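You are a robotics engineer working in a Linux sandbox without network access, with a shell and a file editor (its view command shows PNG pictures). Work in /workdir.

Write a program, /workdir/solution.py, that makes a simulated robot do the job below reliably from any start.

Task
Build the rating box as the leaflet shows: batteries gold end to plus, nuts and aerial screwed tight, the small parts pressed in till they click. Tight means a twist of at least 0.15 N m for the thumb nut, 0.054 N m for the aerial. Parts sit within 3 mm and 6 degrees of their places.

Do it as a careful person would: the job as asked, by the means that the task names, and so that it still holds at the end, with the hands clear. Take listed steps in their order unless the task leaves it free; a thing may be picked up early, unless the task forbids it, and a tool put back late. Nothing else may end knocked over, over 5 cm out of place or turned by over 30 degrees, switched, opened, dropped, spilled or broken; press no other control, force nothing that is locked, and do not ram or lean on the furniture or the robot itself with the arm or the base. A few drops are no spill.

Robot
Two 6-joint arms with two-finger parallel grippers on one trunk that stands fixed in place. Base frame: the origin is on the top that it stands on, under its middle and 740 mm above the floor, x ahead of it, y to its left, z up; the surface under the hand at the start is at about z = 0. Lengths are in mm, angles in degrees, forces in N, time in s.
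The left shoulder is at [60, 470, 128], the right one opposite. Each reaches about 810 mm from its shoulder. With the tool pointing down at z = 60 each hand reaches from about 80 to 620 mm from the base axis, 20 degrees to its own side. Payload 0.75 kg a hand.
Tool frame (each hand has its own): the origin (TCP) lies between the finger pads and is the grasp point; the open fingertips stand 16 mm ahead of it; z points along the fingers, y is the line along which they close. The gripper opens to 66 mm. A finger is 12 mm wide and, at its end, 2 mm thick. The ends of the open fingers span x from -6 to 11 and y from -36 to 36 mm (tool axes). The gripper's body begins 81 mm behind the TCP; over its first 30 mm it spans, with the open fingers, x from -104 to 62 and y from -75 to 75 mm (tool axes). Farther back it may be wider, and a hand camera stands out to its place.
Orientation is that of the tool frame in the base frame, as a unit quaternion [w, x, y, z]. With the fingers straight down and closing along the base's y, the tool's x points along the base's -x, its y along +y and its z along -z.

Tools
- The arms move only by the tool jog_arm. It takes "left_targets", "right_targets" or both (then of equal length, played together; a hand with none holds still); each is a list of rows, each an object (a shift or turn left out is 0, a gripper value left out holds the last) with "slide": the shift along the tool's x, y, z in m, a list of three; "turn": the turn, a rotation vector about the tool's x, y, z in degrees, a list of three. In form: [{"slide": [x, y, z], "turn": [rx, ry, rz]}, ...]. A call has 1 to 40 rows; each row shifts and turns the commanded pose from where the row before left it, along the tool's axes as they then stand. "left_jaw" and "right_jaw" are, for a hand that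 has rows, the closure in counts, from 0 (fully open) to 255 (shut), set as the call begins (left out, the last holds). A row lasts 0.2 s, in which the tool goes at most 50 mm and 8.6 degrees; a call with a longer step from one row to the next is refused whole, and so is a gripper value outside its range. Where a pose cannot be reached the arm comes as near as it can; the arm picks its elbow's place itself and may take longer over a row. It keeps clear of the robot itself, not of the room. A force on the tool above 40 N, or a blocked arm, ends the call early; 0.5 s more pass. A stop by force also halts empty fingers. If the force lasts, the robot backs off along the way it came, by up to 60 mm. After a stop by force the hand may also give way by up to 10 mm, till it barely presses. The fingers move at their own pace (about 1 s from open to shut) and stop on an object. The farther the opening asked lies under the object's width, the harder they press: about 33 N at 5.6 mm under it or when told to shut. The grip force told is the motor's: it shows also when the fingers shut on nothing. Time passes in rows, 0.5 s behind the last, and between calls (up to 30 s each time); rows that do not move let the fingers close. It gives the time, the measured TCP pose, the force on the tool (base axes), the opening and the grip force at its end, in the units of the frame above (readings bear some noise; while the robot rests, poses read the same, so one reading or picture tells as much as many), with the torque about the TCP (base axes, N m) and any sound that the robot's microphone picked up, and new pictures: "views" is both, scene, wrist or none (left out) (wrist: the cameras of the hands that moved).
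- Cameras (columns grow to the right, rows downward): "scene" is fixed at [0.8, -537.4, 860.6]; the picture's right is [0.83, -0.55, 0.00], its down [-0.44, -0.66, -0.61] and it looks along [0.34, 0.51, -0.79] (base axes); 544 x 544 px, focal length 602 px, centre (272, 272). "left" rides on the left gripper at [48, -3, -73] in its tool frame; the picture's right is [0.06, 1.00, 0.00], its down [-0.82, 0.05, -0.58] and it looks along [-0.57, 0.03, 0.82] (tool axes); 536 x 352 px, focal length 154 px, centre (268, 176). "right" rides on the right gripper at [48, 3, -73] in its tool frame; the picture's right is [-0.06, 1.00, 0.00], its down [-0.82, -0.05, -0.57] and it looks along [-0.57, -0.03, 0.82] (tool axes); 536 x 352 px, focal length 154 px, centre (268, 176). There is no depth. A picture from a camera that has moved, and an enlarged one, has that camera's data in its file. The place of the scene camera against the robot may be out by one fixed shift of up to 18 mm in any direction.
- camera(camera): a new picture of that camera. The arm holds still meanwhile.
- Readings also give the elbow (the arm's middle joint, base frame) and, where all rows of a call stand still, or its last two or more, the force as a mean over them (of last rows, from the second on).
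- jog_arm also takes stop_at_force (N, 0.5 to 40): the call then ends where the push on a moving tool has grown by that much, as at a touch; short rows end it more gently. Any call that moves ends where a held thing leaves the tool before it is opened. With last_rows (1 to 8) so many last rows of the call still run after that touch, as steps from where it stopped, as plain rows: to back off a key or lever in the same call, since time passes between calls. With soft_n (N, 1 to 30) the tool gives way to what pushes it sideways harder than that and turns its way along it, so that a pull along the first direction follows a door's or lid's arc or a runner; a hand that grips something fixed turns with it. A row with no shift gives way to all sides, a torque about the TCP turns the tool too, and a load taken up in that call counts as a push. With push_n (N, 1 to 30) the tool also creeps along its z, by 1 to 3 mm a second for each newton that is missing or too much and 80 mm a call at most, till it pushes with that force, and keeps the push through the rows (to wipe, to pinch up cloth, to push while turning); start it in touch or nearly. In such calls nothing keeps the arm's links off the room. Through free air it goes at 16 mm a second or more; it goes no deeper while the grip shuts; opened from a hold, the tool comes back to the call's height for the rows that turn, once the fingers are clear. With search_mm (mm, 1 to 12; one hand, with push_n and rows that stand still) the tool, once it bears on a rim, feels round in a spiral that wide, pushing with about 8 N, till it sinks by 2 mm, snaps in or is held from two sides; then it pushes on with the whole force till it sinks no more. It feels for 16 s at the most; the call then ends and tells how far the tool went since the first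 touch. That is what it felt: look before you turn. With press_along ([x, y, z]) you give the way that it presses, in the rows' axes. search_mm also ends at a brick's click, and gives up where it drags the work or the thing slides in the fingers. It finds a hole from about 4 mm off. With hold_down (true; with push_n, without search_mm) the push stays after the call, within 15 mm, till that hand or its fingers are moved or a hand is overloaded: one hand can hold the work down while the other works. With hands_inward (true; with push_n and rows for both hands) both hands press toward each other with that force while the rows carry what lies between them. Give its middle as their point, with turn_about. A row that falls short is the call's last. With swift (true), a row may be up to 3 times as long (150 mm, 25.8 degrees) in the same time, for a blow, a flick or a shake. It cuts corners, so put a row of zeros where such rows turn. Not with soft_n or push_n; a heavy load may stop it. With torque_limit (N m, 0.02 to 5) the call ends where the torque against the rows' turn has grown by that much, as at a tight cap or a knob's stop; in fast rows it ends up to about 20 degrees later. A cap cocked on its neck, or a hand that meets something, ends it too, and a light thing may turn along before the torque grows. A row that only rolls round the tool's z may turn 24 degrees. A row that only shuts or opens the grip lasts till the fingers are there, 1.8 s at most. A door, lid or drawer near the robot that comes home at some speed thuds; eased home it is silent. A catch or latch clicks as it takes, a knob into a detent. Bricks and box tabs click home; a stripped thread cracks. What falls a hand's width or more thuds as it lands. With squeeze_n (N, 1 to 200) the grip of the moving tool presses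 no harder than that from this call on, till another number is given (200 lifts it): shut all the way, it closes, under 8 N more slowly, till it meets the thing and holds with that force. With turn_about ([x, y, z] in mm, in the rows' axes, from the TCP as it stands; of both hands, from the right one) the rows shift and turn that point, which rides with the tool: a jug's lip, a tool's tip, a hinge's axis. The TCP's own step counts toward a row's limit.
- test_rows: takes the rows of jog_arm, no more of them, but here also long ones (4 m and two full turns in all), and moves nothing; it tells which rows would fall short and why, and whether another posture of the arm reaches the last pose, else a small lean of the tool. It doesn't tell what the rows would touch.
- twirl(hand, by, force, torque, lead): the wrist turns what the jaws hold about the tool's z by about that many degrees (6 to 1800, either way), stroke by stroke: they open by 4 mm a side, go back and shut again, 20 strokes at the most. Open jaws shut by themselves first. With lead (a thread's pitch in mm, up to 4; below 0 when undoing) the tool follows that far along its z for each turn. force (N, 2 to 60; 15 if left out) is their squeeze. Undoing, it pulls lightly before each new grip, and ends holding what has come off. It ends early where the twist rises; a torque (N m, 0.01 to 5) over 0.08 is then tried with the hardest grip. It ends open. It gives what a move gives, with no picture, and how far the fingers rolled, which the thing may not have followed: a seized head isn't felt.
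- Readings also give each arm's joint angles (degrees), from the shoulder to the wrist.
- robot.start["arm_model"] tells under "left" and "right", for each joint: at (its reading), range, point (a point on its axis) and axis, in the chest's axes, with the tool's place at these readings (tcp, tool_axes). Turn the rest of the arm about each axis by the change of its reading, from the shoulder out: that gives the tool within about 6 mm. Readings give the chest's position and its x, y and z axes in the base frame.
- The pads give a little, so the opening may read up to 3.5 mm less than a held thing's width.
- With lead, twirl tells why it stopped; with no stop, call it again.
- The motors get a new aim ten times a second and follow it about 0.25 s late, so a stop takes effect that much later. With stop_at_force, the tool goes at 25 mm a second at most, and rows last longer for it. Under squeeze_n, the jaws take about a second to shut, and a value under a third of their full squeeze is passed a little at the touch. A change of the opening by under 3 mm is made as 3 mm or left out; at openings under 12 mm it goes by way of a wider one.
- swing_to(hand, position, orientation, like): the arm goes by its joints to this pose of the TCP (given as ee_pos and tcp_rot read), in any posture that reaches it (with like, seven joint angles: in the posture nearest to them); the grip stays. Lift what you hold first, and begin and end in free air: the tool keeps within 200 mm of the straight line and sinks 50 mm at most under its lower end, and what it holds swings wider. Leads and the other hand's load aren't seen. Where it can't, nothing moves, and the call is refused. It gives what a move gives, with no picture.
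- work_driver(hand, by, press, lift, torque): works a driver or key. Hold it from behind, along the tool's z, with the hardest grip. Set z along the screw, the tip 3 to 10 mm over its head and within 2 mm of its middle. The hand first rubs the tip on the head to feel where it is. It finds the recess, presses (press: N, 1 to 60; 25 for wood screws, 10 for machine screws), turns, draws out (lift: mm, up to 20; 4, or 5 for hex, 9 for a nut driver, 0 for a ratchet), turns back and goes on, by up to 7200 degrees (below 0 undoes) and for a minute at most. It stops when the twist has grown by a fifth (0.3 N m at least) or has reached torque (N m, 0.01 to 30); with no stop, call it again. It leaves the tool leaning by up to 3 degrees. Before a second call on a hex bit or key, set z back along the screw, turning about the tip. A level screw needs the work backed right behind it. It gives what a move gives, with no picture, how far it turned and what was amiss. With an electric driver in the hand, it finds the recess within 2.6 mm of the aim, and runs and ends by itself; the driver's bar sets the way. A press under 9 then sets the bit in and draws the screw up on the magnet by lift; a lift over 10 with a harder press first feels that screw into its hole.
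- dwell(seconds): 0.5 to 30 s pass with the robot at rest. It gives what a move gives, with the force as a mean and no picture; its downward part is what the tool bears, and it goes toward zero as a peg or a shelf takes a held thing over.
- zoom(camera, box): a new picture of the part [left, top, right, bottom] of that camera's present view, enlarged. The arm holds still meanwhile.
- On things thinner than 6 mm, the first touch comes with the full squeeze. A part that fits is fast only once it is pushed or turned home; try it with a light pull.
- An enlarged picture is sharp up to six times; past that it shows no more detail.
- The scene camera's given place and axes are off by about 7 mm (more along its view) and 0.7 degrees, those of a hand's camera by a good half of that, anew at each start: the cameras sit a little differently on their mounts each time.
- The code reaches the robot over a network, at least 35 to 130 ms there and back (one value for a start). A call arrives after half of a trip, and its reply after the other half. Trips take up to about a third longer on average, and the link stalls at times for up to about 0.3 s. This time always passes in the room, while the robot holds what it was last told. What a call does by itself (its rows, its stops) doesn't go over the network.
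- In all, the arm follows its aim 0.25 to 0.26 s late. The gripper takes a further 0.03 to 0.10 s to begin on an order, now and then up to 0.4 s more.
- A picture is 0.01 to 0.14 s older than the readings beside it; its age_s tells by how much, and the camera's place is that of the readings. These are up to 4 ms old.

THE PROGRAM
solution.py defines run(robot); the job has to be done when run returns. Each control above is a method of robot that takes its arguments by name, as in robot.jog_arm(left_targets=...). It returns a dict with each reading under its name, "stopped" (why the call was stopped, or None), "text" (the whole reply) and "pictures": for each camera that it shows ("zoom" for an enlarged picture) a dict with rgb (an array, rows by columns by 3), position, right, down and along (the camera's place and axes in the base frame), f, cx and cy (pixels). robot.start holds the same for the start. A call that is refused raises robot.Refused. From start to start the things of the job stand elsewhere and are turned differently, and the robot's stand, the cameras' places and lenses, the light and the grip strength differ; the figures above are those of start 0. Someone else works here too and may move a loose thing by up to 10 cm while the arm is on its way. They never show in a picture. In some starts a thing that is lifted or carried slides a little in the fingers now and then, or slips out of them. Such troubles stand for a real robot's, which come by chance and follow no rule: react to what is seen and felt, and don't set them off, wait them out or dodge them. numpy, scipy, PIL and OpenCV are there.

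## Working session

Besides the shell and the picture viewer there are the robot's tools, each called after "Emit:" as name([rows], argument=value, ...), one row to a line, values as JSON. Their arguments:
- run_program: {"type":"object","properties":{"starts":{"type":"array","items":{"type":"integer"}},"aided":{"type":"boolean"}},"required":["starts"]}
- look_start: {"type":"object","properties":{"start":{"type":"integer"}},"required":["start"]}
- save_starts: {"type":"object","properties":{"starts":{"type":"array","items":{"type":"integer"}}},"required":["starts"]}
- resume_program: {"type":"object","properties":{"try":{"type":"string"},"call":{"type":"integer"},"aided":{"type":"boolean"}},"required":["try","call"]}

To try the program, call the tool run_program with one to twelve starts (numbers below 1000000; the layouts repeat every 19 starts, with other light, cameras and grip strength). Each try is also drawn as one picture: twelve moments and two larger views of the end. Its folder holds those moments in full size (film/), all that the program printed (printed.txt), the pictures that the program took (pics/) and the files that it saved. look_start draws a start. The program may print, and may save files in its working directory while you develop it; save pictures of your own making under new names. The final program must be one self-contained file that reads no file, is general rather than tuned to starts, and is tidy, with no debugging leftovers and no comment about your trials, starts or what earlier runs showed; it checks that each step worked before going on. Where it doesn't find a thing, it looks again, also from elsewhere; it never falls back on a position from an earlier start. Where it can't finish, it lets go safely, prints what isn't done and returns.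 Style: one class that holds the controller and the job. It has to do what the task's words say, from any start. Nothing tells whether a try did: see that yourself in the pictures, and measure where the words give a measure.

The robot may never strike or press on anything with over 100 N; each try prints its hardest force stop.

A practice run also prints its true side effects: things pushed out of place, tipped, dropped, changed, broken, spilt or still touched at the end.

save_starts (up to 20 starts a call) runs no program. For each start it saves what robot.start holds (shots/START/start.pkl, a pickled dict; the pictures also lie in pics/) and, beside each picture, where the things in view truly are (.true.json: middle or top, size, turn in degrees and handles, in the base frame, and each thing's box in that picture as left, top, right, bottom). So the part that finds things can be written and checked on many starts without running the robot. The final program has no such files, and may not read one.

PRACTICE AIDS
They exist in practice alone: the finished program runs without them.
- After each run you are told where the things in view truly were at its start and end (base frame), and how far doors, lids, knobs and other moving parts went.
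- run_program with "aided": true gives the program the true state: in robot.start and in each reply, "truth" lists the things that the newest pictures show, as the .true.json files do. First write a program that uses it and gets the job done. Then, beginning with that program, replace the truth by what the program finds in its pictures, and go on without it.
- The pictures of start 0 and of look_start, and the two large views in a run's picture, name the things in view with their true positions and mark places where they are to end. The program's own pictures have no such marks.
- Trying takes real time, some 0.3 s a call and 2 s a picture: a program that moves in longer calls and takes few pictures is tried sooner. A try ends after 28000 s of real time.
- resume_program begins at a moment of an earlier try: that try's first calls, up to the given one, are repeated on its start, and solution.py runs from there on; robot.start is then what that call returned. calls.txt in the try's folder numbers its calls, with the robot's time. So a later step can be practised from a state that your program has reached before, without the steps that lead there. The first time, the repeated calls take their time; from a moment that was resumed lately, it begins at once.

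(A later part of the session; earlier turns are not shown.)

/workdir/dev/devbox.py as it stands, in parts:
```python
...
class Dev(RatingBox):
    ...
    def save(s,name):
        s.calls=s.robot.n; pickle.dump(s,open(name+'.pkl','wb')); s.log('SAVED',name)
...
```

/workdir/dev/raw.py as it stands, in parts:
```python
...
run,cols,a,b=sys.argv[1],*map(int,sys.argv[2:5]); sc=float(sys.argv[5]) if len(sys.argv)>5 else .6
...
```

```bash
cd /workdir; cat src/h_handle.py
```

```text
    # ------------------------------------------------------------ taking and putting down

    def box_of(self, thing):
        return carry(self.where(thing), corners(*bounds(thing.shape)))

    def close_look(self, hand, thing, margin):
        """Measures a thing on the table from near by, unless other things hide it from there."""
        before = self.snapshot()
        for shift, turn in ((2.5, 2), (10, 10)):
            self.loosen(thing, on_table(thing.kind, shift, turn) * np.array([1, 1, 0, 0, 0, 1]))
            picture = self.look_at(hand, self.box_of(thing), margin + shift)
            if self.track(picture, thing, 0.2):
                return
        self.restore(before)
        if self.track(picture, thing, 0.2 if thing.kind in LARGE else 0.6) == 0:
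            self.lose(thing)
            raise RuntimeError(f"the {thing.kind} is not where it was")

    def sink_to(self, hand, tool):
        """Goes down to a pose's height, making up for what friction holds back."""
        self.send(hand, self.aims_along(hand, self.line_to(hand, tool)), pace=6)
        for _ in range(3):
            short = (self.where(hand) - tool)[2, 3]
            if short < 0.8 or self.arms[hand].force[2] > 5:
                break
            aim = shifted(tool_at(hand, self.arms[hand].aim), z=-short)
            self.send(hand, [joints_at(hand, aim, self.arms[hand].aim)], pace=3)

    def clasp(self, hand, thing, within=3.0):
        """Shuts the fingers on a thing that lies between them. Gives whether they met it at its width."""
        arm, held = self.arms[hand], inverse(self.where(hand)) @ self.where(thing)
        span = span_of(thing.kind, inverse(held))
        self.set_jaws(hand, 0, rest=3)
        if arm.opening < 3 or abs(arm.opening - np.ptp(span) + 1.4) > within:
            self.set_jaws(hand, max(np.ptp(span), arm.opening) + JAW_SLACK, rest=2)
            return False
        self.put(thing, hand, shifted(held, y=-span.mean()), (1.2, 0.3, 1.0, 1, 1, 1.5))
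        arm.load = thing
        return True

    def pick(self, thing, move):
        """Takes a thing from where it lies."""
        def over(lift):
            """The tool's pose so far above the grip, on the most upright way along which the fingers slide past the thing."""
            tool = self.where(thing) @ move.grip
            up = (0, 0, 1) - tool[2, 1] * tool[:3, 1]
            return shifted(tool, *lift * up / up[2])

        hand, narrow = move.hand, width_of(thing.kind, move.grip) + JAW_SLACK
        if thing.parent is not None:
            self.put(thing, None, move.start, LYING_LOOSE)
        thing.pose = thing.lay = move.start
        thing.attempts.append((hand, over(0)[:3, :3]))
        above = min(self.box_of(thing)[:, 2].max() - carry(over(0), (0, 0, FINGERTIP))[2] + 6, 28)
        cramped = math.isinf(self.strain(hand, over(above), self.room(but=(thing,)), self.body(FULL_OPENING)))
        self.park(OTHER[hand])
        self.travel(hand, over(STANDOFF), opening=narrow if cramped else FULL_OPENING)
        self.close_look(hand, thing, 22)
        self.settle(hand, over(above), 2.0)
        self.close_look(hand, thing, 8)
        self.settle(hand, over(above), 0.6, opening=narrow)
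        self.sink_to(hand, over(0))
        if not self.clasp(hand, thing):
            thing.decoys.append(middle_of(thing.shape, thing.pose))
            self.lose(thing, fell=thing.kind in LARGE and thing.pose[2, 2] < 0.995)
            raise RuntimeError(f"the fingers missed the {thing.kind}")
        cloud = carry(self.where(thing), bulk_of(thing.shape))
        self.rise(hand, np.clip((self.room()[2][cells_of(cloud)] - cloud[:, 2]).max() + 20, STANDOFF, 2 * STANDOFF), pace=15)

    def tool_for(self, thing, goal):
        """The tool's pose that brings the held thing to a goal."""
        return goal @ inverse(thing.pose)

    def check_grip(self, picture, thing):
        """Measures how a thing sits in the fingers: much as before, unless it fits far better as having turned or slid."""
        before = self.snapshot()
        options = [(0.0, before)]
        for handicap, deviations in ((0.0, (0.7, 0.1, 0.7, 0.3, 0.7, 0.3)), (0.15, (0.7, 0.1, 0.7, 0.5, 12, 0.5)), (0.4, (4, 0.3, 4, 1, 8, 1))):
            if cheapest(options)[0] < 2 * handicap - 1.1:
                break
            self.loosen(thing, deviations, (0, 0, HOLDS[thing.kind][0]))
            if thing.kind == "lens" and thing.pose[2, 2] < 0:  # the outline of its dome does not tell how it leans
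                self.pin(slice(thing.slot.start + 3, thing.slot.stop))
            options.append((handicap - (self.track(picture, thing, 0.1) or 0), self.snapshot()))
            self.restore(before)
        self.restore(cheapest(options)[1])

    def let_go(self, hand, thing, parent, placed, deviations):
        """Opens the fingers and comes to rest above the thing."""
        above = shifted(self.where(hand), z=30)
        self.relax(hand, 5 * (parent is not None and thing.kind in CLICKING))  # a light pull would undo the click
        self.arms[hand].load = None
        self.put(thing, parent, placed, deviations)
        slack = 16 if parent is self.board else 9  # a finger that rubs on its way up would lift the board
        self.set_jaws(hand, self.arms[hand].opening + slack, rest=2)
        self.anchor(hand)
        self.rise(hand, 30, pace=10)
        if norm((self.where(hand) - above)[:2, 3]) > 6:
            self.settle(hand, above, 3)

    def set_down(self, hand, thing, goal):
        """Puts the held thing on the table."""
        self.travel(hand, shifted(self.tool_for(thing, goal), z=STANDOFF))
        self.check_grip(self.look_at(hand, self.box_of(thing)), thing)
        self.settle(hand, shifted(self.tool_for(thing, goal), z=10), 2)
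        self.press(hand, 4, 10)
        self.let_go(hand, thing, None, shifted(goal, *(self.where(thing) - goal)[:2, 3]), on_table(thing.kind, 3, 3))
        self.rise(hand, bounds(thing.shape)[1][2])

    def receive(self, taker, thing, grip):
        """Closes in on a thing that the other hand holds out. Pictures tell where it is sideways, and a touch how far off."""
        def close_in(back, doubt):
            self.loosen(thing, (doubt, doubt, 0, 0, 0, 0))
            if not self.track(self.look_at(taker, self.box_of(thing), 4 + 3 * doubt, 5), thing, 0.2):
                raise RuntimeError(f"the {taker} camera does not show the {thing.kind}")
            self.settle(taker, self.where(thing) @ grip @ pose(z=-back), 0.8 + back / 20)

        close_in(35, 10)
        close_in(20, 2)
        self.set_jaws(taker, 0, rest=3)
        self.send(taker, [], rest=14, push_n=4)
        tip = carry(inverse(self.where(thing)) @ self.where(taker), (3, 0, FINGERTIP))
        thing.pose = thing.pose @ pose(z=tip[2] - bounds(thing.shape)[1][2])
        self.arms[taker].lead = np.zeros(6)
        self.anchor(taker)
        self.glide(taker, self.line_to(taker, self.where(taker) @ pose(z=-15)), pace=8)
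        self.set_jaws(taker, FULL_OPENING, rest=3)
        close_in(4, 2)
        close_in(0, 1)
        if not self.clasp(taker, thing, 1.5):
            raise RuntimeError(f"the {taker} hand missed the {thing.kind}")

    def hand_over(self, giver, thing):
        """Passes a thing that is held by its foot to the other hand, which takes it by its head."""
        taker = OTHER[giver]
        grips = [pose(rz=heading(inverse(thing.pose)) + turn) @ upright_grip(thing.kind) for turn in (90, -90)]
        placed, grip = self.meeting(giver, inverse(thing.pose), grips)
        for hand, tool in ((giver, self.tool_for(thing, placed)), (taker, placed @ grip @ pose(z=-70))):
            self.travel(hand, pointing_down(270, SIDE[hand] * 200, 260))
            self.travel(hand, tool, opening=FULL_OPENING if hand == taker else None)
        self.check_grip(self.look_at(giver, self.box_of(thing)), thing)
        before = self.snapshot()
        thing.cover = finger_blocks(self.arms[giver].opening, thing.pose)
        try:
            overlap = max(block.high[2] for block in thing.cover) - carry(grip, (0, 0, FINGERTIP))[2]
            if overlap > 9 + 1.2 * (width_of(thing.kind, grip) - 16):
                raise RuntimeError(f"the {thing.kind} sits too deep in the fingers")
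            self.receive(taker, thing, shifted(grip, z=np.clip(overlap - 4, 0, 2.5)))
        except RuntimeError:
            thing.cover = []
            self.restore(before)
            self.set_jaws(taker, FULL_OPENING, rest=3)
            self.back_away(taker)
            if self.holder(thing):
                self.put_aside(thing)
            raise
        thing.cover, held = [], thing.pose
        self.restore(before)
        self.put(thing, taker, held, (1.5, 0.3, 2.5, 0, 0, 0))
        self.arms[giver].load = None
        self.set_jaws(giver, FULL_OPENING, rest=3)
        self.back_away(giver)
        self.travel(taker, pointing_down(240, SIDE[taker] * 300, 260))
        self.check_grip(self.look_at(taker, self.box_of(thing), zoom=4), thing)

    def put_aside(self, thing):
        """Puts a held thing on free table."""
        hand, room = self.holder(thing), self.room()
        best = cheapest(self.placing(thing, hand, inverse(thing.pose), stop, room) for stop in self.stopovers(thing, self.where(thing), room))
        if math.isinf(best[0]):
            raise RuntimeError(f"there is no room to put the {thing.kind} down")
        self.set_down(hand, thing, best[1])

    def back_away(self, hand):
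        self.glide(hand, self.line_to(hand, self.where(hand) @ pose(z=-60)), pace=15)
        self.park(hand)

    # ------------------------------------------------------------ fitting

    def offset(self, thing, base, seat):
        """How far a thing is from its seat, along the base axes, and how far it leans."""
        placed, goal = self.where(thing), self.where(base) @ seat
        axis = 2 if thing.kind in ROUND else slice(3)
        return (placed - goal)[:3, 3], math.degrees(np.abs(placed - goal)[:3, axis].max())

    def measure_base(self, picture, base):
        """Measures the box, which may have shifted on the table."""
        root = self.root(base)
        for shift, turn in ((0.4, 0.1), (8, 3)):
            self.loosen(root, (shift, shift, 0, 0, 0, turn))
            if self.track(picture, base, 0.05) != 0:
                return
        root.last_pose, self.box_adrift = self.where(root), True
        raise RuntimeError(f"the {base.kind} is not where it was")

    def rehearse(self, thing, move):
        """Measures the chassis from the pose in which the hand will hide it with this thing."""
        hand, chassis = move.hand, self.chassis
        tool = shifted(move.goal @ move.grip, z=ENTRIES[thing.kind][0] + 3.5)
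        on_chassis = inverse(self.where(chassis)) @ tool
        self.park(OTHER[hand])
        self.travel(hand, shifted(tool, z=STANDOFF), opening=FULL_OPENING)
        for within in (None, 3, 2):
            if within:
                self.settle(hand, self.where(chassis) @ on_chassis, within)
            self.measure_base(self.look_at(hand, carry(self.where(hand), [(60, 0, 50), (-150, 0, 50)]), 36, 2), chassis)
        self.rehearsal = hand, self.arms[hand].q, inverse(self.where(hand)) @ self.where(chassis)
        self.rise(hand, STANDOFF)

    def recall(self):
        """Puts the estimate of the chassis where the rehearsal saw it."""
        (hand, q, seen), self.rehearsal = self.rehearsal, None
        arm = self.arms[hand]
        now, arm.q = arm.q, q
        self.chassis.pose = self.where(hand) @ seen
        arm.q = now

    def sight(self, hand, thing, base, seat):
        """Measures the held thing, and what it goes onto, in one picture."""
        around = carry(self.where(base) @ seat, corners((-20, -20, 0), (20, 20, 0)))
        ahead = carry(self.where(hand), [(70, 0, 40), (3, 0, 12), (-20, 0, 16)])
        picture = self.look_at(hand, np.vstack([ahead, around]), 3, 2.0)
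        self.check_grip(picture, thing)
        if thing is not self.hood:
            self.measure_base(picture, base)

    def hover(self, hand, thing, base, seat, within, aside=(0, 0)):
        """Brings the held thing to just above its seat."""
        tool = shifted(self.tool_for(thing, self.where(base) @ seat), *aside, ENTRIES[thing.kind][0] + 3.5)
        self.settle(hand, tool, within, bounds(thing.shape)[1][0])

    def gauge(self, hand, thing, base, seat):
        """Sees the offset and lean of a thing while it is pressed and the arm flexes; the estimate stays as it is."""
        before, felt = self.snapshot(), self.offset(thing, base, seat)[0]
        self.loosen(self.root(base), (1, 1, 3, 0.3, 0.3, 0.2))
        self.sight(hand, thing, base, seat)
        seen, lean = self.offset(thing, base, seat)
        self.restore(before)
        return np.append(seen[:2], max(seen[2], felt[2])), lean  # either height errs on the low side

    def push_in(self, hand, thing, base, seat, search):
        """Sets the held thing down on its place and pushes it in. Gives whether it is in, and how far off it first touched."""
        rim, rest = ENTRIES[thing.kind]
        low = min((rim + rest) / 2, rim - 2.5, rest + 5)
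        surely_low = SURELY_IN.get(thing.kind, low)
        farthest = 10 if thing is self.hood else 4  # under the hood the chassis may shift unseen

        def measure(limit):
            miss, lean = (np.zeros(3), 0) if self.clicked else self.gauge(hand, thing, base, seat)
            return miss, -3 < miss[2] < limit and norm(miss[:2]) < farthest and lean < 9

        self.press(hand, 5, 11)
        first, entered = measure(surely_low)
        caught = entered
        if not entered and norm(first[:2]) < search + 1:
            caught = "it sank" in (self.press(hand, 8, rows=2, search_mm=search)["stopped"] or "")
            miss, entered = measure(low if caught else surely_low)
            caught |= thing.kind in ROUND and norm(miss[:2]) < 2
        if thing.kind in CLICKING and (entered or caught):
            for force in (10, 15, 20):
                if not self.clicked:
                    self.press(hand, force)
            entered = self.clicked if thing.kind == "radio" else measure(surely_low)[1]  # the radio hides its own plug
        return entered, first

    def insert(self, hand, thing, base, seat):
        """Sets the held thing into its place, with a new look and aim after each miss. Gives whether it went in."""
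        self.travel(hand, shifted(self.tool_for(thing, self.where(base) @ seat), z=STANDOFF))
        self.sight(hand, thing, base, seat)
        self.hover(hand, thing, base, seat, 2.5)
        if self.rehearsal:
            self.recall()
        aside, self.clicked = np.zeros(2), False
        for search in (5, 6, 8) if thing is self.hood else (2.5, 2.5, 3, 3, 4):
            self.sight(hand, thing, base, seat)
            self.hover(hand, thing, base, seat, 0.6, aside)
            before = self.offset(thing, base, seat)[0]
            entered, miss = self.push_in(hand, thing, base, seat, search)
            if entered:
                return True
            aside = 0.7 * np.clip(before - miss, -1.5, 1.5)[:2]
            self.relax(hand)
            self.rise(hand, max(ENTRIES[thing.kind][0] + 6 - self.offset(thing, base, seat)[0][2], 6), pace=6)
        self.rise(hand, STANDOFF)
        return False

    def inspect(self, hand, thing, base, seat):
        """Measures a thing that was let go in its place, if need be from farther off. Gives its offset and lean."""
        for last in (False, False, True):
            if last:
                self.rise(hand, 15 + bounds(thing.shape)[1][2] / 2)
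                self.glide(hand, self.line_to(hand, self.where(hand) @ pose(x=15)), pace=10)
            picture = self.look_at(hand, self.box_of(thing), 25, 2.5)
            if thing is self.hood:
                self.loosen(self.chassis, (3, 3, 0, 0, 0, 0.5))
            else:
                self.measure_base(picture, base)
            if self.track(picture, thing, 0.1):
                return self.offset(thing, base, seat)
            self.loosen(thing, (2.5, 2.5, 2.5, 7, 7, 3))
        self.lose(thing, fell=True)
        raise RuntimeError(f"the {thing.kind} did not stay in its place")

    def thumb(self, hand, thing, force):
        """Presses on the highest part of a thing with the shut fingertips."""
        placed = self.where(thing)
        ends = [(0, 0, -14), (0, 0, 14)] if thing.kind == "battery" else [(0, 0, bounds(thing.shape)[1][2])]
        point = max(carry(placed, ends), key=lambda each: each[2]) + (0, 0, 7 * (thing.kind == "battery"))
        tool = self.where(hand)
        tool = shifted(tool, *point - carry(tool, (3.5, 0, FINGERTIP)))
        self.set_jaws(hand, 0, rest=2)
        self.settle(hand, shifted(tool, z=6), 1.0)
        for each in (8, force):
            self.press(hand, each)
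        self.relax(hand)
        self.rise(hand, 20, pace=10)
        self.set_jaws(hand, 3 * JAW_SLACK, rest=2)

    def secure(self, hand, thing, base, seat):
        """Sees to it that a thing which was let go in its place sits right."""
        for force in (20, 30, None):
            miss, lean = self.inspect(hand, thing, base, seat)
            highest, steepest = (2.3, 3) if thing is self.board else (3, 8 if self.clicked else 4.5)
            sits = norm(miss[:2]) < 2.5 and miss[2] < highest and lean < steepest
            if sits and (self.clicked or thing.kind not in CLICKING or not force):
                self.put(thing, base, seat, (0.2, 0.2, 0.2, 0.1, 0.1, 0.05))
                thing.fitted, thing.seen_from = True, (hand, inverse(self.where(base)) @ self.where(hand))
                if thing is self.hood:
                    thing.shape = SHAPES["closed box"]
                return
            if norm(miss[:2]) > 4 or thing.kind not in CLICKING or not force:
                break
            self.thumb(hand, thing, force)
            self.put(thing, base, seat, JUST_SET)
        self.put(thing, None, self.where(thing), LYING_LOOSE)
        raise RuntimeError(f"the {thing.kind} does not sit right")

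    def look_over(self, thing):
        """Checks that a part which lies loose in its place has stayed there, from where it was seen to sit right."""
        base, seat = next(step[1:] for step in self.begun if step[0] is thing)
        hand, tool = thing.seen_from
        self.park(OTHER[hand])
        self.travel(hand, shifted(self.where(base) @ tool, z=30), opening=FULL_OPENING)
        self.measure_base(self.look_at(hand, self.box_of(thing), 25, 2.5), base)
        self.settle(hand, self.where(base) @ tool, 3)
        thing.fitted = False
        self.put(thing, base, seat, (1, 1, 3, 4, 4, 2))
        self.secure(hand, thing, base, seat)

    def roll_range(self, hand):
        """How far the wrist can roll back and forth from where it is, with the hand clear of everything."""
        tool, room, points = self.where(hand), self.room(), gripper_points(30)
        ends = []
        for turns in np.outer((-1, 1), np.arange(20, 111, 10)):
            clouds = np.array([carry(tool @ pose(rz=turn), points[points[:, 2] < -60]) for turn in turns])
            free = (clearance(room, clouds, 10) >= 8) & (np.abs(self.arms[hand].q[5] - SIDE[hand] * turns) < 155)
            ends.append(turns[max(np.append(free, False).argmin() - 1, 0)])
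        return ends

    def run_down(self, hand, thing, opening, by):
        """Turns a thing on its thread, stroke by stroke, till it resists. Gives how far it was turned."""
        arm, (twist, pitch, step) = self.arms[hand], THREADS[thing.kind]
        start, end = self.roll_range(hand)[::int(np.sign(by))]
        middle, turned, at = arm.q[5], 0, 0
        while abs(turned) < abs(by):
            stopped = self.roll(hand, end - at, step, 0, torque_limit=0.05 + twist / 3 if by > 0 else 1.0)
            stroke = SIDE[hand] * (middle - arm.q[5]) - at
            turned, at = turned + stroke, at + stroke
            if stopped or arm.opening < opening - 14:
                break
            self.send(hand, [joints_at(hand, tool_at(hand, arm.aim) @ pose(z=pitch * stroke / 360), arm.aim)], opening=opening)
            self.roll(hand, start - at, 22, opening)
            at = start
        self.set_jaws(hand, opening, rest=3)
        self.roll(hand, -at, 22, opening)
        return turned

    def tighten(self, hand, thing, opening):
        """Turns a thing on in small steps while the wrist feels the twist. Gives the highest twist that it held."""
        def felt_after_step(jaws):
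            self.roll(hand, 2.5, 2.5, jaws)
            return self.arms[hand].torque[2]

        self.roll(hand, -20, 22, opening)
        friction = np.mean([felt_after_step(opening) for _ in range(4)])
        felt, twist = [felt_after_step(0), felt_after_step(0)], 0
        while len(felt) < 10 and twist < THREADS[thing.kind][0] + 0.06:
            felt.append(felt_after_step(0))
            twist = max(twist, np.mean(felt[-3:]) - friction)
        self.set_jaws(hand, opening, rest=3)
        return twist

    def screw(self, hand, thing, base, seat, height):
        """Turns a thing that stands on its thread till it is down and tight, centring the fingers anew for each bout."""
        enough, pitch, _ = THREADS[thing.kind]
        grip = pose(rz=heading(inverse(self.where(base) @ seat) @ self.where(hand)) + 180) @ upright_grip(thing.kind)
        opening = width_of(thing.kind, grip) + 8
        resisted, stuck = False, 0
        self.arms[hand].load = None
        self.put(thing, base, shifted(seat, z=height), (0.3, 0.3, 1, 0.5, 0.5, 0))
        for bout in range(12):
            twist, turned, before = 0, 0, height
            self.relax(hand)
            if resisted and height < 2:
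                twist, resisted = self.tighten(hand, thing, opening), False
            else:
                by = -500 if stuck == 2 else 1300
                turned = self.run_down(hand, thing, opening, by)
                resisted = 0 <= turned < by
            self.put(thing, base, shifted(seat, z=max(height - pitch * turned / 360, 0)), (0.3, 0.3, 1, 0.5, 0.5, 0))
            self.loosen(self.root(base), (1.5, 1.5, 0, 0, 0, 0.5))
            self.anchor(hand)
            self.glide(hand, self.line_to(hand, shifted(self.where(thing) @ grip, z=16)), pace=6)
            height = max(self.inspect(hand, thing, base, seat)[0][2], 0)
            if twist > enough + (0.045 if bout < 5 else 0.025) and height < 2:
                thing.fitted = True
                self.rise(hand, bounds(thing.shape)[1][2], pace=10)
                return
            stuck = (stuck + 1) % 3 if height > max(before - 0.7, 2) else 0
            self.settle(hand, self.where(thing) @ grip, 0.6)
        raise RuntimeError(f"the {thing.kind} does not get tight")

    def come_back(self, hand, thing, base, seat, grip):
        """Returns to a thing that was left in its place before it was made fast, and finishes with it."""
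        self.put(thing, base, shifted(seat, z=2), (0.4, 0.4, 3, 0.5, 0.5, 0.1))
        self.park(OTHER[hand])
        self.travel(hand, shifted(self.where(thing) @ grip, z=70), opening=width_of(thing.kind, grip) + 9)
        for above in (50, 25):
            self.settle(hand, shifted(self.where(thing) @ grip, z=above), 1.5)
            height = max(self.inspect(hand, thing, base, seat)[0][2], 0)
        if thing.kind in THREADS:
            self.settle(hand, self.where(thing) @ grip, 0.6)
            self.screw(hand, thing, base, seat, height)
        else:
            self.secure(hand, thing, base, seat)
```

```bash
cd /workdir; sed -n 280,300p src/c_vision.py; sed -n 1,70p src/d_class.py; cat dev/lens.py; cat dev/devbox.py
```

```text
        heights[window] = np.maximum(heights[window], 1000 - depth.reshape(heights[window].shape))
    return heights


def clearance(room, clouds, margins):
    """The widest of GAPS that each cloud of points keeps from the room; -1 where it runs into it."""
    cells = cells_of(clouds)
    levels = sum(((clouds[..., 2] - margins) > layer[cells]).all(-1).astype(int) for layer in room)
    return np.array((-1,) + GAPS)[levels]


def leaflet_foot(covered):
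    """The pose of the leaflet's lower edge, from a map with 1 for paper and -1 for bare table; None if there is none."""
    probes = np.mgrid[-28:100:8, -244:245:12].reshape(2, -1).T
    inside = (probes[:, 0] > 0) & (np.abs(probes[:, 1]) < 210)
    weights = np.where(inside, 1 / inside.sum(), -1 / (~inside).sum())
    places = np.mgrid[250:680:6, -400:401:10].reshape(2, -1).T
    yaws = np.arange(-24, 25, 3)
    scores = np.array([covered[cells_of(places[:, None] + probes @ rotation((0, 0, yaw))[:2, :2].T)] @ weights for yaw in yaws])
    yaw, place = np.unravel_index(scores.argmax(), scores.shape)
    return pose(*places[place], rz=yaws[yaw]) if scores.max() > 0.9 else None


# ---------------------------------------------------------------- the controller and the job

JOINT_ERROR = (0.4, 0.4, 0.4, 2.5, 2.5, 2.5)
JOINT_PLAY = np.array([0.08, 0.12, 0.12, 0.6, 0.6, 0.4])
JOINT_GIVE = (0.0, 0.08, 0.12, 1.2, 1.2, 0.0)
BASE_ERROR = (4.0, 4.0, 2.5)
MOUNT_ERROR = (3.5, 3.0, 4.5, 0.3, 0.3, 0.3)
JUST_SET = (0.5, 0.5, 2.0, 2.0, 2.0, 1.0)  # how far from its seat a small part may be when it is let go
LYING_LOOSE = (1, 1, 1, 2, 2, 2)  # how far a part that lies loose on the box may be from where it was measured
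LYING_FLAT, LYING_ANYHOW = (8, 8, 0.7, 1.5, 1.5, 5), (8, 8, 7, 10, 10, 10)  # how far a stray thing may be from a guess
HIGH_UP = 250.0  # a camera above this height has an overview, and its hand casts little shade
STANDOFF = 42.0  # above a grip, where the hand stops to look
JAW_SLACK = 12.0
STOPOVER_COST = 4.0
FINGER_BOX = [134, 100, 402, 276]
OVERVIEW_BOX = [148, 0, 388, 158]
VIEWS = (  # x, y to the hand's own side, yaw, pitch; the second round looks behind the tall things
    ((250, 120, 0, 0), (310, 120, 0, -25), (310, 370, 0, -25), (250, 370, 0, 0), (190, 300, 0, 10), (160, 120, 0, 10)),
    ((400, 330, -90, -10), (420, 200, -90, -25), (420, 400, -45, -20), (280, 250, -90, -10), (180, 230, -90, -10), (230, 330, 90, 0)))


class RatingBox:
    """Keeps one joint estimate of the arms' errors and the things' poses, and does the job with it."""

    def __init__(self, robot):
        self.robot = robot
        self.covariance = np.zeros((0, 0))
        self.arms = {hand: self.new_arm(hand) for hand in SIDE}
        self.things = [self.new_thing(kind) for kind in KINDS]
        self.chassis, self.hood, self.board = self.things[:3]
        self.fixtures = [(SHAPES["mast"], pose())] + [(SHAPES["arm base"], pose(*at[:2])) for at in SHOULDER.values()]
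        self.clutter = np.ones(GRID_SIZE, bool)
        self.begun, self.rehearsal = [], None
        self.clicked = self.box_adrift = False

    def new_slot(self, deviations):
        first = len(self.covariance)
        self.covariance = block_diag(self.covariance, np.diag(np.square(deviations)))
        return slice(first, len(self.covariance))

    def new_thing(self, kind):
        return SimpleNamespace(kind=kind, shape=SHAPES[kind], parent=None, pose=None, slot=self.new_slot(np.zeros(6)),
                               last_pose=pose(x=300), fell=False, lay=pose(), decoys=[], attempts=[], cover=[],
                               fitted=False, seen_from=None)

    def new_arm(self, hand):
        start = self.robot.start
        q = read_joints(hand, start)
        mount = inverse(tool_at(hand, q)) @ camera_pose(start["pictures"][hand])
        return SimpleNamespace(
            q=q, aim=q - SAG * weight_torques(hand, q), lead=np.zeros(6), opening=start[hand + "_opening"],
            force=np.zeros(3), torque=np.zeros(3), load=None, errors=np.zeros(21), given_mount=mount, seen_at=q, red_gain=1.0,
            focus=start["pictures"][hand]["f"], size=np.array(start["pictures"][hand]["rgb"].shape[1::-1]),
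            slot=self.new_slot(np.concatenate([JOINT_ERROR, JOINT_PLAY, JOINT_GIVE, BASE_ERROR])),
            camera=SimpleNamespace(parent=hand, pose=mount, slot=self.new_slot(MOUNT_ERROR)))

    # ------------------------------------------------------------ the estimate

    def bend(self, hand, q):
        """How far the joints truly are from these readings."""
        errors = self.arms[hand].errors
        return errors[:6] + errors[6:12] + errors[12:18] * weight_torques(hand, q)

    def locate(self, frame):
        """The true pose of a hand, camera or thing, and how it moves with each estimated error."""
        effects = np.zeros((6, len(self.covariance)))
        if frame is None:
            return np.eye(4), effects
import os; os.environ['OMP_NUM_THREADS']=os.environ['OPENBLAS_NUM_THREADS']='1'
import sys; sys.path[:0]=['/workdir/dev']
from devbox import *
import glob, json
def shots(run):
    calls=[l.split() for l in open(f'/workdir/runs/{run}/calls.txt')]; z=[int(c[0]) for c in calls if c[3]=='zoom']
    P=sorted(glob.glob(f'/workdir/runs/{run}/pics/*_zoom.png'),key=lambda f:int(os.path.basename(f).split('_')[0]))
    return dict(zip(z,P))
class Off(RatingBox):
    def pic(s,f,hand,opening=65.9):
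        d=json.load(open(f[:-3]+'json')); d['rgb']=np.array(Image.open(f).convert('RGB')); arm=s.arms[hand]
        arm.q=joints_at(hand,camera_pose(d)@inverse(arm.given_mount)); arm.opening=opening
        return s.develop(hand,d)
    def close_views(s,thing): return [s.pic(*v) for v in s.views]
    def sightings(s,pictures,wanted,astray,tries):
        r=super().sightings(pictures,wanted,astray,tries); o={}
        for a,k,p in r: o.setdefault((round(math.degrees(math.acos(np.clip(p[2,2],-1,1)))),tuple((middle_of(SHAPES[k],p)/(30,30,20)).round())),(round(float(a),2),middle_of(SHAPES[k],p).round().astype(int).tolist()))
        print(' SIGHT',[(v[0],k[0],v[1]) for k,v in o.items()][:5]); return r
    def weigh(s,pictures,th):
        t0=th.pose[2,2]; r=super().weigh(pictures,th); deg=lambda c:round(math.degrees(math.acos(np.clip(c,-1,1))))
        print(' WEIGH',deg(t0),'->',middle_of(th.shape,th.pose).round(),deg(th.pose[2,2]),round(r,2))
        for p in s.recalled(pictures): s.ims.append(overlay(s,p,[th],f'{r:.2f}'))
        return r
def load(path):
    b=pickle.load(open(f'/workdir/runs/{path}.pkl','rb')); b.__class__=Off; b.ims=[]; return refresh(b)
if __name__=='__main__':
    S=shots('069_start92'); ims=[]
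    for views,at in ((((599,'left'),(602,'right')),(150,40)),(((710,'right'),(712,'right')),(505,-390)),(((788,'right'),(790,'right')),(505,-390))):
        b=load('070_start92/done13'); b.views=[(S[c],h) for c,h in views]; th=[t for t in b.things if t.kind=='lens'][0]
        b.put(th,None,pose(*at,0)@laid_out('lens')[0],on_table('lens',8,5)); print(views,b.examine(th),None if th.pose is None else twist_of(th.pose).round())
        ims+=b.ims
    o=Image.new('RGB',(4*360,-(-len(ims)//4)*300))
    for i,im in enumerate(ims): o.paste(im.crop((178,70,358,220)).resize((360,300)),(i%4*360,i//4*300))
    if ims: o.save('/workdir/v/a.png')
"""dev only: logging subclass, checkpoints"""
import sys; sys.path[:0]=['/workdir']
import re, pickle, os, time, traceback
from box import *
from harness import Log
from PIL import Image, ImageDraw
def overlay(b,pic,things=None,text=''):
    im=(255*(pic.rgb.clip(0,255)/255)**.75).astype(np.uint8)
    im[cv2.morphologyEx(pic.free.astype(np.uint8),cv2.MORPH_GRADIENT,np.ones((2,2)))>0]=(0,200,255)
    eye=pic.camera[:3,3]
    for t in things or b.known():
        W=b.where(t); L=outline(t.shape,carry(inverse(W),eye),max(.3,3*norm(W[:3,3]-eye)/pic.focus)); P=carry(W,L[:,:3])
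        if not len(P) or not in_view(pic,P).any(): continue
        r,c,i=pixel_at(pic.free,project(pic,P[~b.blocked(pic,P,t,W)])); im[r[i],c[i]]=(255,0,255)
    im=Image.fromarray(im); ImageDraw.Draw(im).text((3,3),text,fill=(255,255,0)); return im
KIND={'rating box chassis':'chassis','circuit board':'board','rating box hood':'hood','radio module':'radio','thumb nut':'nut','volume knob':'knob','lamp lens':'lens'}
kind_of=lambda n:KIND.get(n,n.split()[0])
class Dev(RatingBox):
    npic=0; keep=False; truth=()
    def __getstate__(s): return {k:v for k,v in s.__dict__.items() if k not in('robot','pic')}
    def log(s,*a):
        with open('log.txt','a') as f: print(s.robot.n,*a,file=f)
    def save(s,name):
        s.calls=s.robot.n; pickle.dump(s,open(name+'.pkl','wb')); s.log('SAVED',name)
    def take_in(s,reply):
        s.reply=reply
        if reply['stopped'] or reply.get('heard') or 'strokes' in reply: s.log('REPLY',reply['stopped'],reply.get('heard'),reply.get('fingers rolled',''))
        r=super().take_in(reply)
        return r
    def shoot(s,hand,box=None):
        reply = s.robot.zoom(camera=hand, box=box) if box else s.robot.camera(camera=hand)
        s.truth=reply.get('truth',()); s.npic+=1
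        s.pic=s.develop(hand, next(iter(reply["pictures"].values()))); s.pic.n=s.npic; s.pic.notes=''
        s.draw(s.pic); return s.pic
    def draw(s,pic): os.makedirs('ov',exist_ok=True); overlay(s,pic,text=f'{pic.n} {pic.hand} {pic.notes}').save(f'ov/{pic.n:03d}.jpg',quality=88)
    def match(s,*a): s.lastmatch=r=super().match(*a); return r
    def track(s,pic,thing,*a,**k):
        before=s.against_camera(pic,thing)[0]; before=inverse(pic.camera)@before; s.lastshare=None
        r=super().track(pic,thing,*a,**k)
        if r is not None:
            after=s.against_camera(pic,thing)[0]; d=twist_of(inverse(pose(*after[:3,3]))@after@inverse(pic.camera@before)@pose(*after[:3,3]))
            s.log(f' pic{pic.n} {thing.kind} {bool(r)} score {s.lastmatch.score:.2f} share {s.lastmatch.share:.2f} moved',d.round(1))
            pic.notes+=f' {thing.kind}:{int(bool(r))}'; s.draw(pic)
            if s.keep and norm((after-pic.camera)[:3,3])<260:
                os.makedirs('tr',exist_ok=True); pickle.dump((SimpleNamespace(rgb=pic.rgb.astype(np.float16),free=pic.free,focus=pic.focus,centre=pic.centre,camera=pic.camera.copy()),after,thing.parent if isinstance(thing.parent,str) else None),open(f'tr/{pic.n:03d}_{thing.kind}.pkl','wb'))
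        return r
    def check_grip(s,pic,th):
        p=th.pose; super().check_grip(pic,th); d=twist_of(th.pose@inverse(p)); m=carry(th.pose,(0,0,HOLDS[th.kind][0]))-carry(p,(0,0,HOLDS[th.kind][0]))
        if norm(m)>2 or norm(d[3:])>3: s.log('SLID',th.kind,m.round(1),d[3:].round(),'pic',pic.n,'tilt',round(math.degrees(math.acos(min(1,abs(s.where(th)[2,2]))))),'true',[t['tilt'] for t in s.truth if kind_of(t['name'])==th.kind])
    def settle(s,hand,tool,*a,**k):
        n=s.robot.n; r=super().settle(hand,tool,*a,**k); W=s.where(hand)
        s.log(' settle',s.robot.n-n,(W-tool)[:3,3].round(1),turn_of(W@inverse(tool)).round(1)); return r
    cur=None
    def truez(s,th):
        T=[t for t in s.truth if kind_of(t['name'])==th.kind and norm(np.subtract(t['centre'],s.where(th)[:3,3])[:2])<30] if th.pose is not None else []
        return [(t['centre'][2],t['tilt']) for t in T]
    def off(s):
        if not s.cur or len(s.cur)!=3: return ''
        th,base,seat=s.cur
        if th.pose is None or s.root(base).pose is None: return 'lost'
        G=s.where(base)@seat; W=s.where(th); C=s.where(s.chassis)[:3,:3]
        return f'off {(C.T@(W-G)[:3,3]).round(1)} lean {s.offset(th,base,seat)[1]:.1f}'
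    def plan(s,thing,*a,**k):
        t=time.time(); m=super().plan(thing,*a,**k); G=m.goal
        s.log(f'PLAN {thing.kind} {m.hand} cost {m.cost:.1f} final {m.final} from',m.start[:3,3].round(),'to',None if G is None else G[:3,3].round(),f'pitch {math.degrees(math.acos(min(1,-(m.start@m.grip)[2,2]))):.0f} {time.time()-t:.0f}s'); s.move=m; return m
    def clasp(s,hand,thing,*a):
        r=super().clasp(hand,thing,*a); s.log(f'CLASP {thing.kind} {r} open {s.arms[hand].opening} pad',carry(thing.pose,(0,0,HOLDS[thing.kind][0])).round(1)); return r
    drops=hdrops=(); span=(0.2,0.6)
    def weigh(s,pictures,th):
        z=th.pose[2,3]; t0=th.pose[2,2]; r=super().weigh(pictures,th); deg=lambda c:round(math.degrees(math.acos(np.clip(c,-1,1))))
        s.log('WEIGH',f'z {z:.0f} tilt {deg(t0)} ->',middle_of(th.shape,th.pose).round(),deg(th.pose[2,2]),round(r,2)); return r
    def travel(s,hand,tool,**k):
        th=s.arms[hand].load
        if th is None or s.step not in s.drops: return super().travel(hand,tool,**k)
        s.drops=[d for d in s.drops if d!=s.step]; rb=s.robot; key=hand+'_targets'; n=np.random.default_rng(rb.n).integers(2,6)
        class Once:
            def __getattr__(_,a): return getattr(rb,a)
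            def jog_arm(_,**kw):
                s.robot=rb; rows=kw[key]; n=max(2,int(len(rows)*np.random.default_rng(rb.n).uniform(*s.span))-2); rb.jog_arm(**{key:rows[:n]}); r=rb.jog_arm(**{key:rows[n:n+2]+[{}]*3,hand+'_jaw':0}); s.take_in(r); s.lose(th,True); s.setbacks=getattr(s,'setbacks',0)-1
                s.log('DROPPED',th.kind,'from',th.last_pose[:3,3].round()); raise RuntimeError('dropped')
        s.robot=Once(); super().travel(hand,tool,**k)
    def find(s,th):
        n=s.npic
        try: super().find(th)
        finally:
            T=[(t['centre'],t['tilt']) for t in s.robot.camera(camera='scene').get('truth',[])+list(s.truth) if kind_of(t['name'])==th.kind]
            s.log('FOUND',th.kind,None if th.pose is None else (middle_of(th.shape,s.where(th)).round().tolist(),round(math.degrees(math.acos(np.clip(s.where(th)[2,2],-1,1))))),f'pics {n+1}-{s.npic}','true',sorted(set(map(str,T))))
    def sightings(s,pictures,wanted,astray,tries):
        r=super().sightings(pictures,wanted,astray,tries)
        if astray:
            o={}
            for a,k,p in r: o.setdefault((round(math.degrees(math.acos(np.clip(p[2,2],-1,1)))),tuple((middle_of(SHAPES[k],p)/(30,30,20)).round())),(round(float(a),2),middle_of(SHAPES[k],p).round().astype(int).tolist()))
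            s.log('SIGHTED' if tries==1 else 'EXAMINE',[p.n for p in pictures],[(v[0],k[0],v[1]) for k,v in o.items()][:4])
        return r
    def insert(s,hand,thing,base,seat):
        s.cur=thing,base,seat; r=super().insert(hand,thing,base,seat); return r
    def hover(s,hand,thing,base,seat,within,*a):
        super().hover(hand,thing,base,seat,within,*a)
        if within>1 and s.step in s.hdrops:
            s.hdrops=[d for d in s.hdrops if d!=s.step]; g=np.random.default_rng(s.robot.n+int(s.arms[hand].q[0]*10)); far=g.random()<.5
            d=np.append(g.normal(0,7 if far else 1.5,2),g.uniform(0,25) if far else 0); W=s.where(hand)
            if far: s.rise(hand,d[2]+3)
            s.glide(hand,s.line_to(hand,shifted(W,*d)@pose(rz=g.normal(0,2 if far else .3))),pace=8)
            s.lose(thing,True); s.set_jaws(hand,s.arms[hand].opening+8,rest=3); s.setbacks=getattr(s,'setbacks',0)-1
            s.log('DROPPED',thing.kind,'off',d.round()); raise RuntimeError('dropped')
        if within<1: s.log('HOVER',s.off(),'pad',carry(thing.pose,(0,0,HOLDS[thing.kind][0])).round(1),'q',s.arms[hand].q.round(),'truetilt',[t['tilt'] for t in s.truth if kind_of(t['name'])==thing.kind])
    def gauge(s,*a):
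        m=super().gauge(*a); s.log('GAUGE',(s.where(s.chassis)[:3,:3].T@m[0]).round(1),f'lean {m[1]:.0f} pic',s.npic,'true',s.truez(a[1])); return m
    def press(s,hand,force,rows=8,**k):
        r=super().press(hand,force,rows,**k)
        s.log(f'PUSH {force} {"search" if "search_mm" in k else ""}',s.off(),'F',s.arms[hand].force,'open',s.arms[hand].opening,'click' if s.clicked else '',*re.findall(r'since the first touch.*',r['text'])); return r
    def receive(s,taker,thing,grip):
        z=thing.pose[2,3]; s.log('RECEIVE held',thing.pose[:3,3].round(1),'grip z',grip[2,3].round(1)); 
        try: super().receive(taker,thing,grip)
        finally: s.log('RECEIVED',thing.parent,s.lastheld)
    def loosen(s,thing,d,*a):
        if getattr(thing,'cover',0): s.lastheld=thing.pose[:3,3].round(1); s.log(' held',s.lastheld)
        super().loosen(thing,d,*a)
    lastheld=None
    def set_down(s,hand,thing,goal):
        s.cur=None; s.log('SETDOWN',thing.kind,goal[:3,3].round()); super().set_down(hand,thing,goal)
    def let_go(s,hand,thing,*a):
        W=s.where(hand); z=s.where(thing)[2,3]; super().let_go(hand,thing,*a); s.log('LETGO z',round(z,1),'rose',(s.where(hand)-W)[:3,3].round(1))
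    def inspect(s,hand,thing,base,seat):
        r=super().inspect(hand,thing,base,seat); s.log('INSPECT',s.off(),'pic',s.npic,'true',s.truez(thing)); return r
    def look_over(s,th):
        s.log('LOOKOVER'); s.cur=next(x for x in s.begun if x[0] is th); super().look_over(th)
    def roll(s,hand,by,step,opening,**k):
        r=super().roll(hand,by,step,opening,**k); s.felt=getattr(s,'felt',[])+[s.arms[hand].torque[2]]; return r
    def run_down(s,hand,*a):
        s.felt=[]; W=s.where(hand); r=super().run_down(hand,*a); s.log('RUNDOWN',round(r),np.array(s.felt),'from z',W[2,3].round(1),'drift',(s.where(hand)-W)[:3,3].round(1)); return r
    def tighten(s,hand,*a):
        s.felt=[]; W=s.where(hand); r=super().tighten(hand,*a); s.log('TIGHTEN',round(r,3),np.array(s.felt),'from z',W[2,3].round(1),'drift',(s.where(hand)-W)[:3,3].round(1)); return r
    def advance(s,*a):
        try: super().advance(*a)
        except (RuntimeError,s.robot.Refused):
            s.setback(); raise
    def setback(s):
        s.log('SETBACK',traceback.format_exc().strip().split('\n')[-1],[f.name for f in traceback.extract_tb(sys.exc_info()[2]) if 'box.py' in f.filename and 'devbox' not in f.filename][2:]); s.setbacks=getattr(s,'setbacks',0)+1
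        s.save(f'setback{s.robot.n}')
        if s.setbacks>s.patience: raise SystemError('too many setbacks')
    patience=6; stop=99
    def install(s,kind,base,seat):
        i=sum(t.fitted for t in s.things)
        if i>=s.stop: raise SystemError('stop')
        s.step=i; s.cur=None
        if s.skip: s.setbacks=0
        s.log(f'STEP {i} {kind}')
        try: super().install(kind,base,seat)
        except SystemError:
            if not s.skip or kind in('board','hood'): raise
            for h in SIDE: s.leave(h)
            th=[t for t in s.things if t.kind==kind and not t.fitted][0]; th.fitted=True; s.log('SKIPPED',kind)
        s.log('TRUE',tell(s,kind)); s.save(f'done{i}')
    skip=False; step=-1
    def survey(s):
        super().survey(); s.log('SURVEY gains',[round(float(a.red_gain),2) for a in s.arms.values()],'leaflet',len(s.fixtures)>3,'missing',[t.kind for t in s.things if t.pose is None]); s.save('surveyed')
def refresh(b):
    b.fixtures[:3]=[(SHAPES["mast"], pose())] + [(SHAPES["arm base"], pose(*at[:2])) for at in SHOULDER.values()]
    for a in b.arms.values(): vars(a).setdefault('red_gain',1.0)
    for t in b.things:
        t.shape=SHAPES['closed box' if t.kind=='hood' and t.fitted else t.kind]; vars(t).setdefault('attempts',[]); vars(t).setdefault("lay",pose())
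    return b
def resume(robot,path):
    b=pickle.load(open('/workdir/runs/'+path+'.pkl','rb')); b.robot=Log(robot); b.robot.n=b.calls; open('offset','w').write(str(b.calls)); b.setbacks=0
    vars(b).setdefault('rehearsal',None); vars(b).setdefault('box_adrift',False); b.clicked=False
    for a in b.arms.values(): vars(a).setdefault('torque',np.zeros(3))
    for t in b.things:
        vars(t).setdefault("cover",[]); vars(t).setdefault("lay",pose()); vars(t).setdefault("decoys",[]); vars(t).setdefault('last_pose',pose(*vars(t).get('last_place',(300,0,0)))); vars(t).setdefault('fell',False)
    for t in b.things: vars(t).setdefault('seen_from',None)
    if b.board.fitted and b.board.seen_from is None:
        best=min((b.strain(h,shifted(b.where(b.board)@pose(rz=r)@upright_grip('board'),z=30),b.room(),b.body(66)),h,r) for h in SIDE for r in (0,180))
        b.board.seen_from=best[1],b.board.pose@pose(rz=best[2],z=30)@upright_grip('board')
    vars(b).setdefault('begun',[(t,t.parent,t.pose) for t in b.things if t.fitted]); b.begun=[x for x in b.begun if x[0].fitted]
    return refresh(b)
def tell(b,*kinds):
    """true pose of things relative to the true chassis"""
    T=b.robot.camera(camera='scene').get('truth',[])+list(b.truth)
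    T=list({(t['name'],round(t['centre'][0]/9),round(t['centre'][1]/9)):t for t in T[::-1]}.values())
    ch=[t for t in T if 'chassis' in t['name']]
    if not ch: return ''
    C=pose(*ch[-1]['centre'][:2],0,rz=ch[-1]['yaw']); s=f"chassis {ch[-1]['centre'][:2]} {ch[-1]['yaw']}"
    for t in T:
        if kind_of(t['name']) in kinds and abs(carry(inverse(C),t['centre'])[1])<40: s+=f" | {kind_of(t['name'])} {carry(inverse(C),t['centre']).round()} yaw {wrap(t['yaw']-heading(C)):.0f} tilt {t['tilt']}"
    return s
def go(robot,path=None,**k):
    t0=time.time(); c0=time.process_time(); b=resume(robot,path) if path else Dev(Log(robot)); vars(b).update(k)
    try:
        if path:
            if 'setback' in path:
                for h in list(SIDE)[::-1]: b.back_off(h)
            for kind,base,seat in STEPS[sum(t.fitted for t in b.things):]: b.install(kind,getattr(b,base),seat)
            for h in SIDE: b.park(h)
        else: b.run()
    except SystemError: pass
    except Exception: b.log("CRASH",traceback.format_exc()[-700:])
    b.log('END',sum(t.fitted for t in b.things),'fitted, setbacks',getattr(b,'setbacks',0),'pics',b.npic,f'wall {time.time()-t0:.0f} robot {b.robot.t:.0f} cpu {time.process_time()-c0:.0f}'); b.log('FINAL',tell(b,*KINDS[1:]))
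def auto(robot,paths,**k):
    """resume whichever checkpoint has this moment's time"""
    for p in paths:
        run=p.split('/')[0]; n=pickle.load(open('/workdir/runs/'+p+'.pkl','rb')).calls
        off=int(open(f'/workdir/runs/{run}/offset').read()) if 0 else 0
        t=float(open(f'/workdir/runs/{run}/calls.txt').read().split('\n')[n-1].split()[1])
        if abs(t-robot.start.get('time_s',t if 'time_s' not in robot.start and len(paths)==1 else -9))<.3: return go(robot,p,**k)
        if 'time_s' not in robot.start:
            b=pickle.load(open('/workdir/runs/'+p+'.pkl','rb'))
            T=[x for x in robot.start.get('truth',[]) if 'chassis' in x['name']]
            if T and norm(np.subtract(T[0]['centre'][:2],b.where(b.chassis)[:2,3]))<15: return go(robot,p,**k)
    print('no match',list(robot.start))
```

View /workdir/runs/069_start93/film.png

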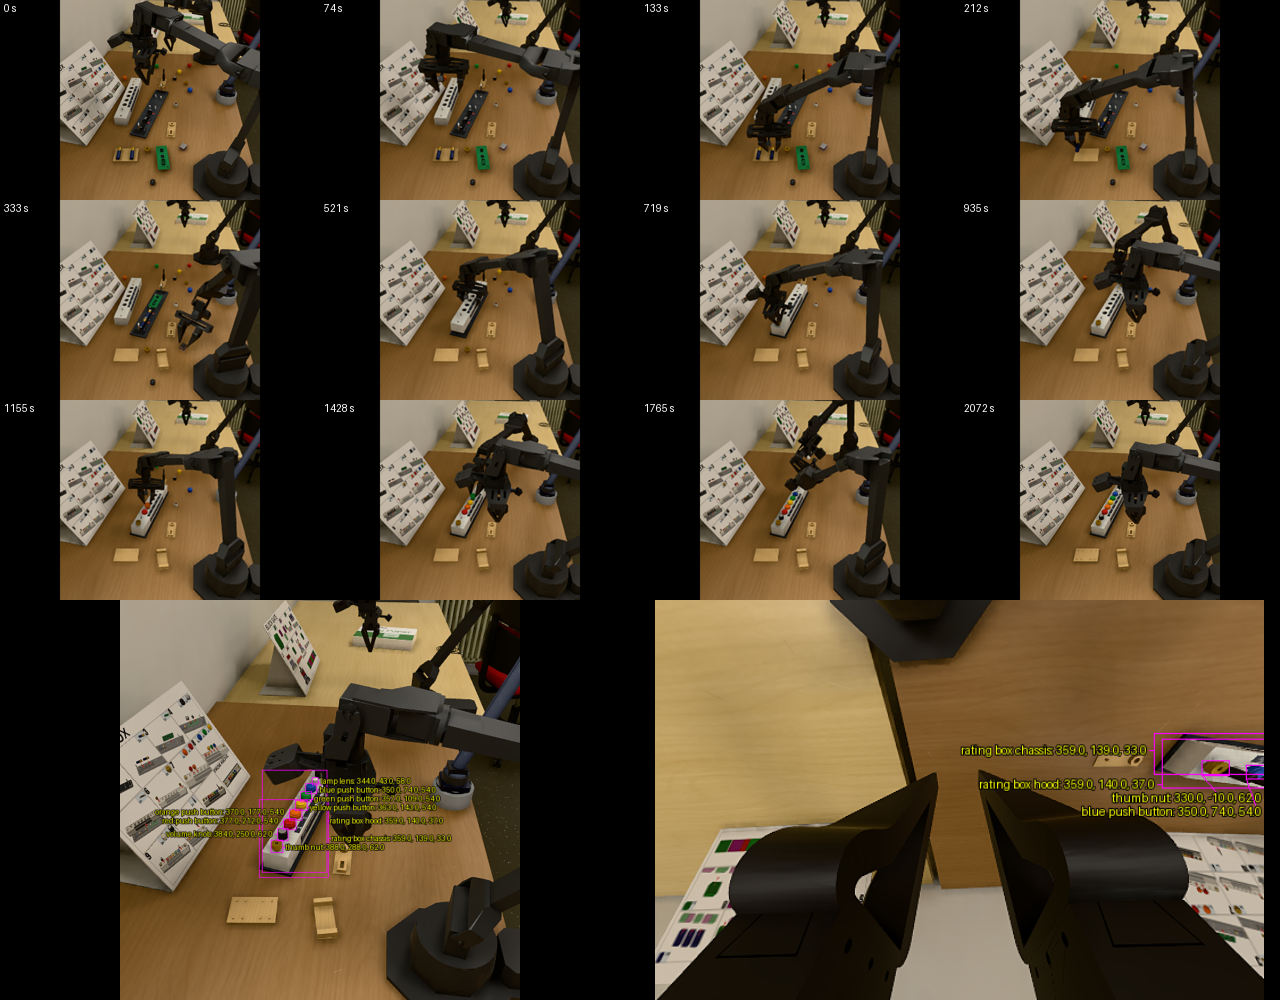

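```bash
cd /workdir; ls runs/069_start93 runs/069_start93/film; cat dev/raw.py; tail -3 runs/069_start93/calls.txt | cut -c1-150; tail -3 runs/069_start97/calls.txt | cut -c1-150; python - <<'E'
import glob,os
from PIL import Image
ims=[]
for r in ('069_start93','069_start97'):
    P=sorted(glob.glob(f'runs/{r}/pics/*_zoom.png'),key=lambda f:int(os.path.basename(f).split('_')[0]))
    ims+=[Image.open(P[-1]).convert('RGB').resize((536,352))]
    F=sorted(glob.glob(f'runs/{r}/film/*'))
    print(F[-3:])
o=Image.new('RGB',(1072,352))
for i,im in enumerate(ims): o.paste(im,(i*536,0))
o.save('v/a.png')
E
```

```text
runs/069_start93:
calls.txt
film
film.png
pics
printed.txt
solution.py

runs/069_start93/film:
00_0s.png
01_74s.png
02_133s.png
03_212s.png
04_333s.png
05_521s.png
06_719s.png
07_935s.png
08_1155s.png
09_1428s.png
10_1765s.png
11_2072s.png
"""montage of a plain run's pictures: RUN cols firstcall lastcall"""
import sys,glob,os,json
from PIL import Image,ImageDraw
run,cols,a,b=sys.argv[1],*map(int,sys.argv[2:5]); sc=float(sys.argv[5]) if len(sys.argv)>5 else .6
calls=[l.split() for l in open(f'/workdir/runs/{run}/calls.txt')]; z=[c for c in calls if c[3]=='zoom']
P=sorted(glob.glob(f'/workdir/runs/{run}/pics/*_zoom.png'),key=lambda f:int(os.path.basename(f).split('_')[0]))
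L=[(c,f) for c,f in zip(z,P) if a<=int(c[0])<=b]; w,h=int(536*sc),int(352*sc)
o=Image.new('RGB',(cols*w,-(-len(L)//cols)*h))
for i,(c,f) in enumerate(L):
    d=json.load(open(f[:-3]+'json')); im=Image.open(f).convert('RGB').point(lambda v:255*(v/255)**.75).resize((w,h),Image.LANCZOS)
    ImageDraw.Draw(im).text((2,2),f"{c[0]} {c[1]}s {[round(x) for x in d['position']]}",fill=(255,255,0)); o.paste(im,((i%cols)*w,(i//cols)*h))
o.save('/workdir/v/a.png'); print(len(z),len(P),len(L))
861 2065.0 s zoom
862 2066.9 s jog_arm
863 2072.2 s jog_arm
844 2065.3 s zoom
845 2068.2 s jog_arm
846 2070.7 s jog_arm
['runs/069_start93/film/09_1428s.png', 'runs/069_start93/film/10_1765s.png', 'runs/069_start93/film/11_2072s.png']
['runs/069_start97/film/09_1445s.png', 'runs/069_start97/film/10_1692s.png', 'runs/069_start97/film/11_2071s.png']
```

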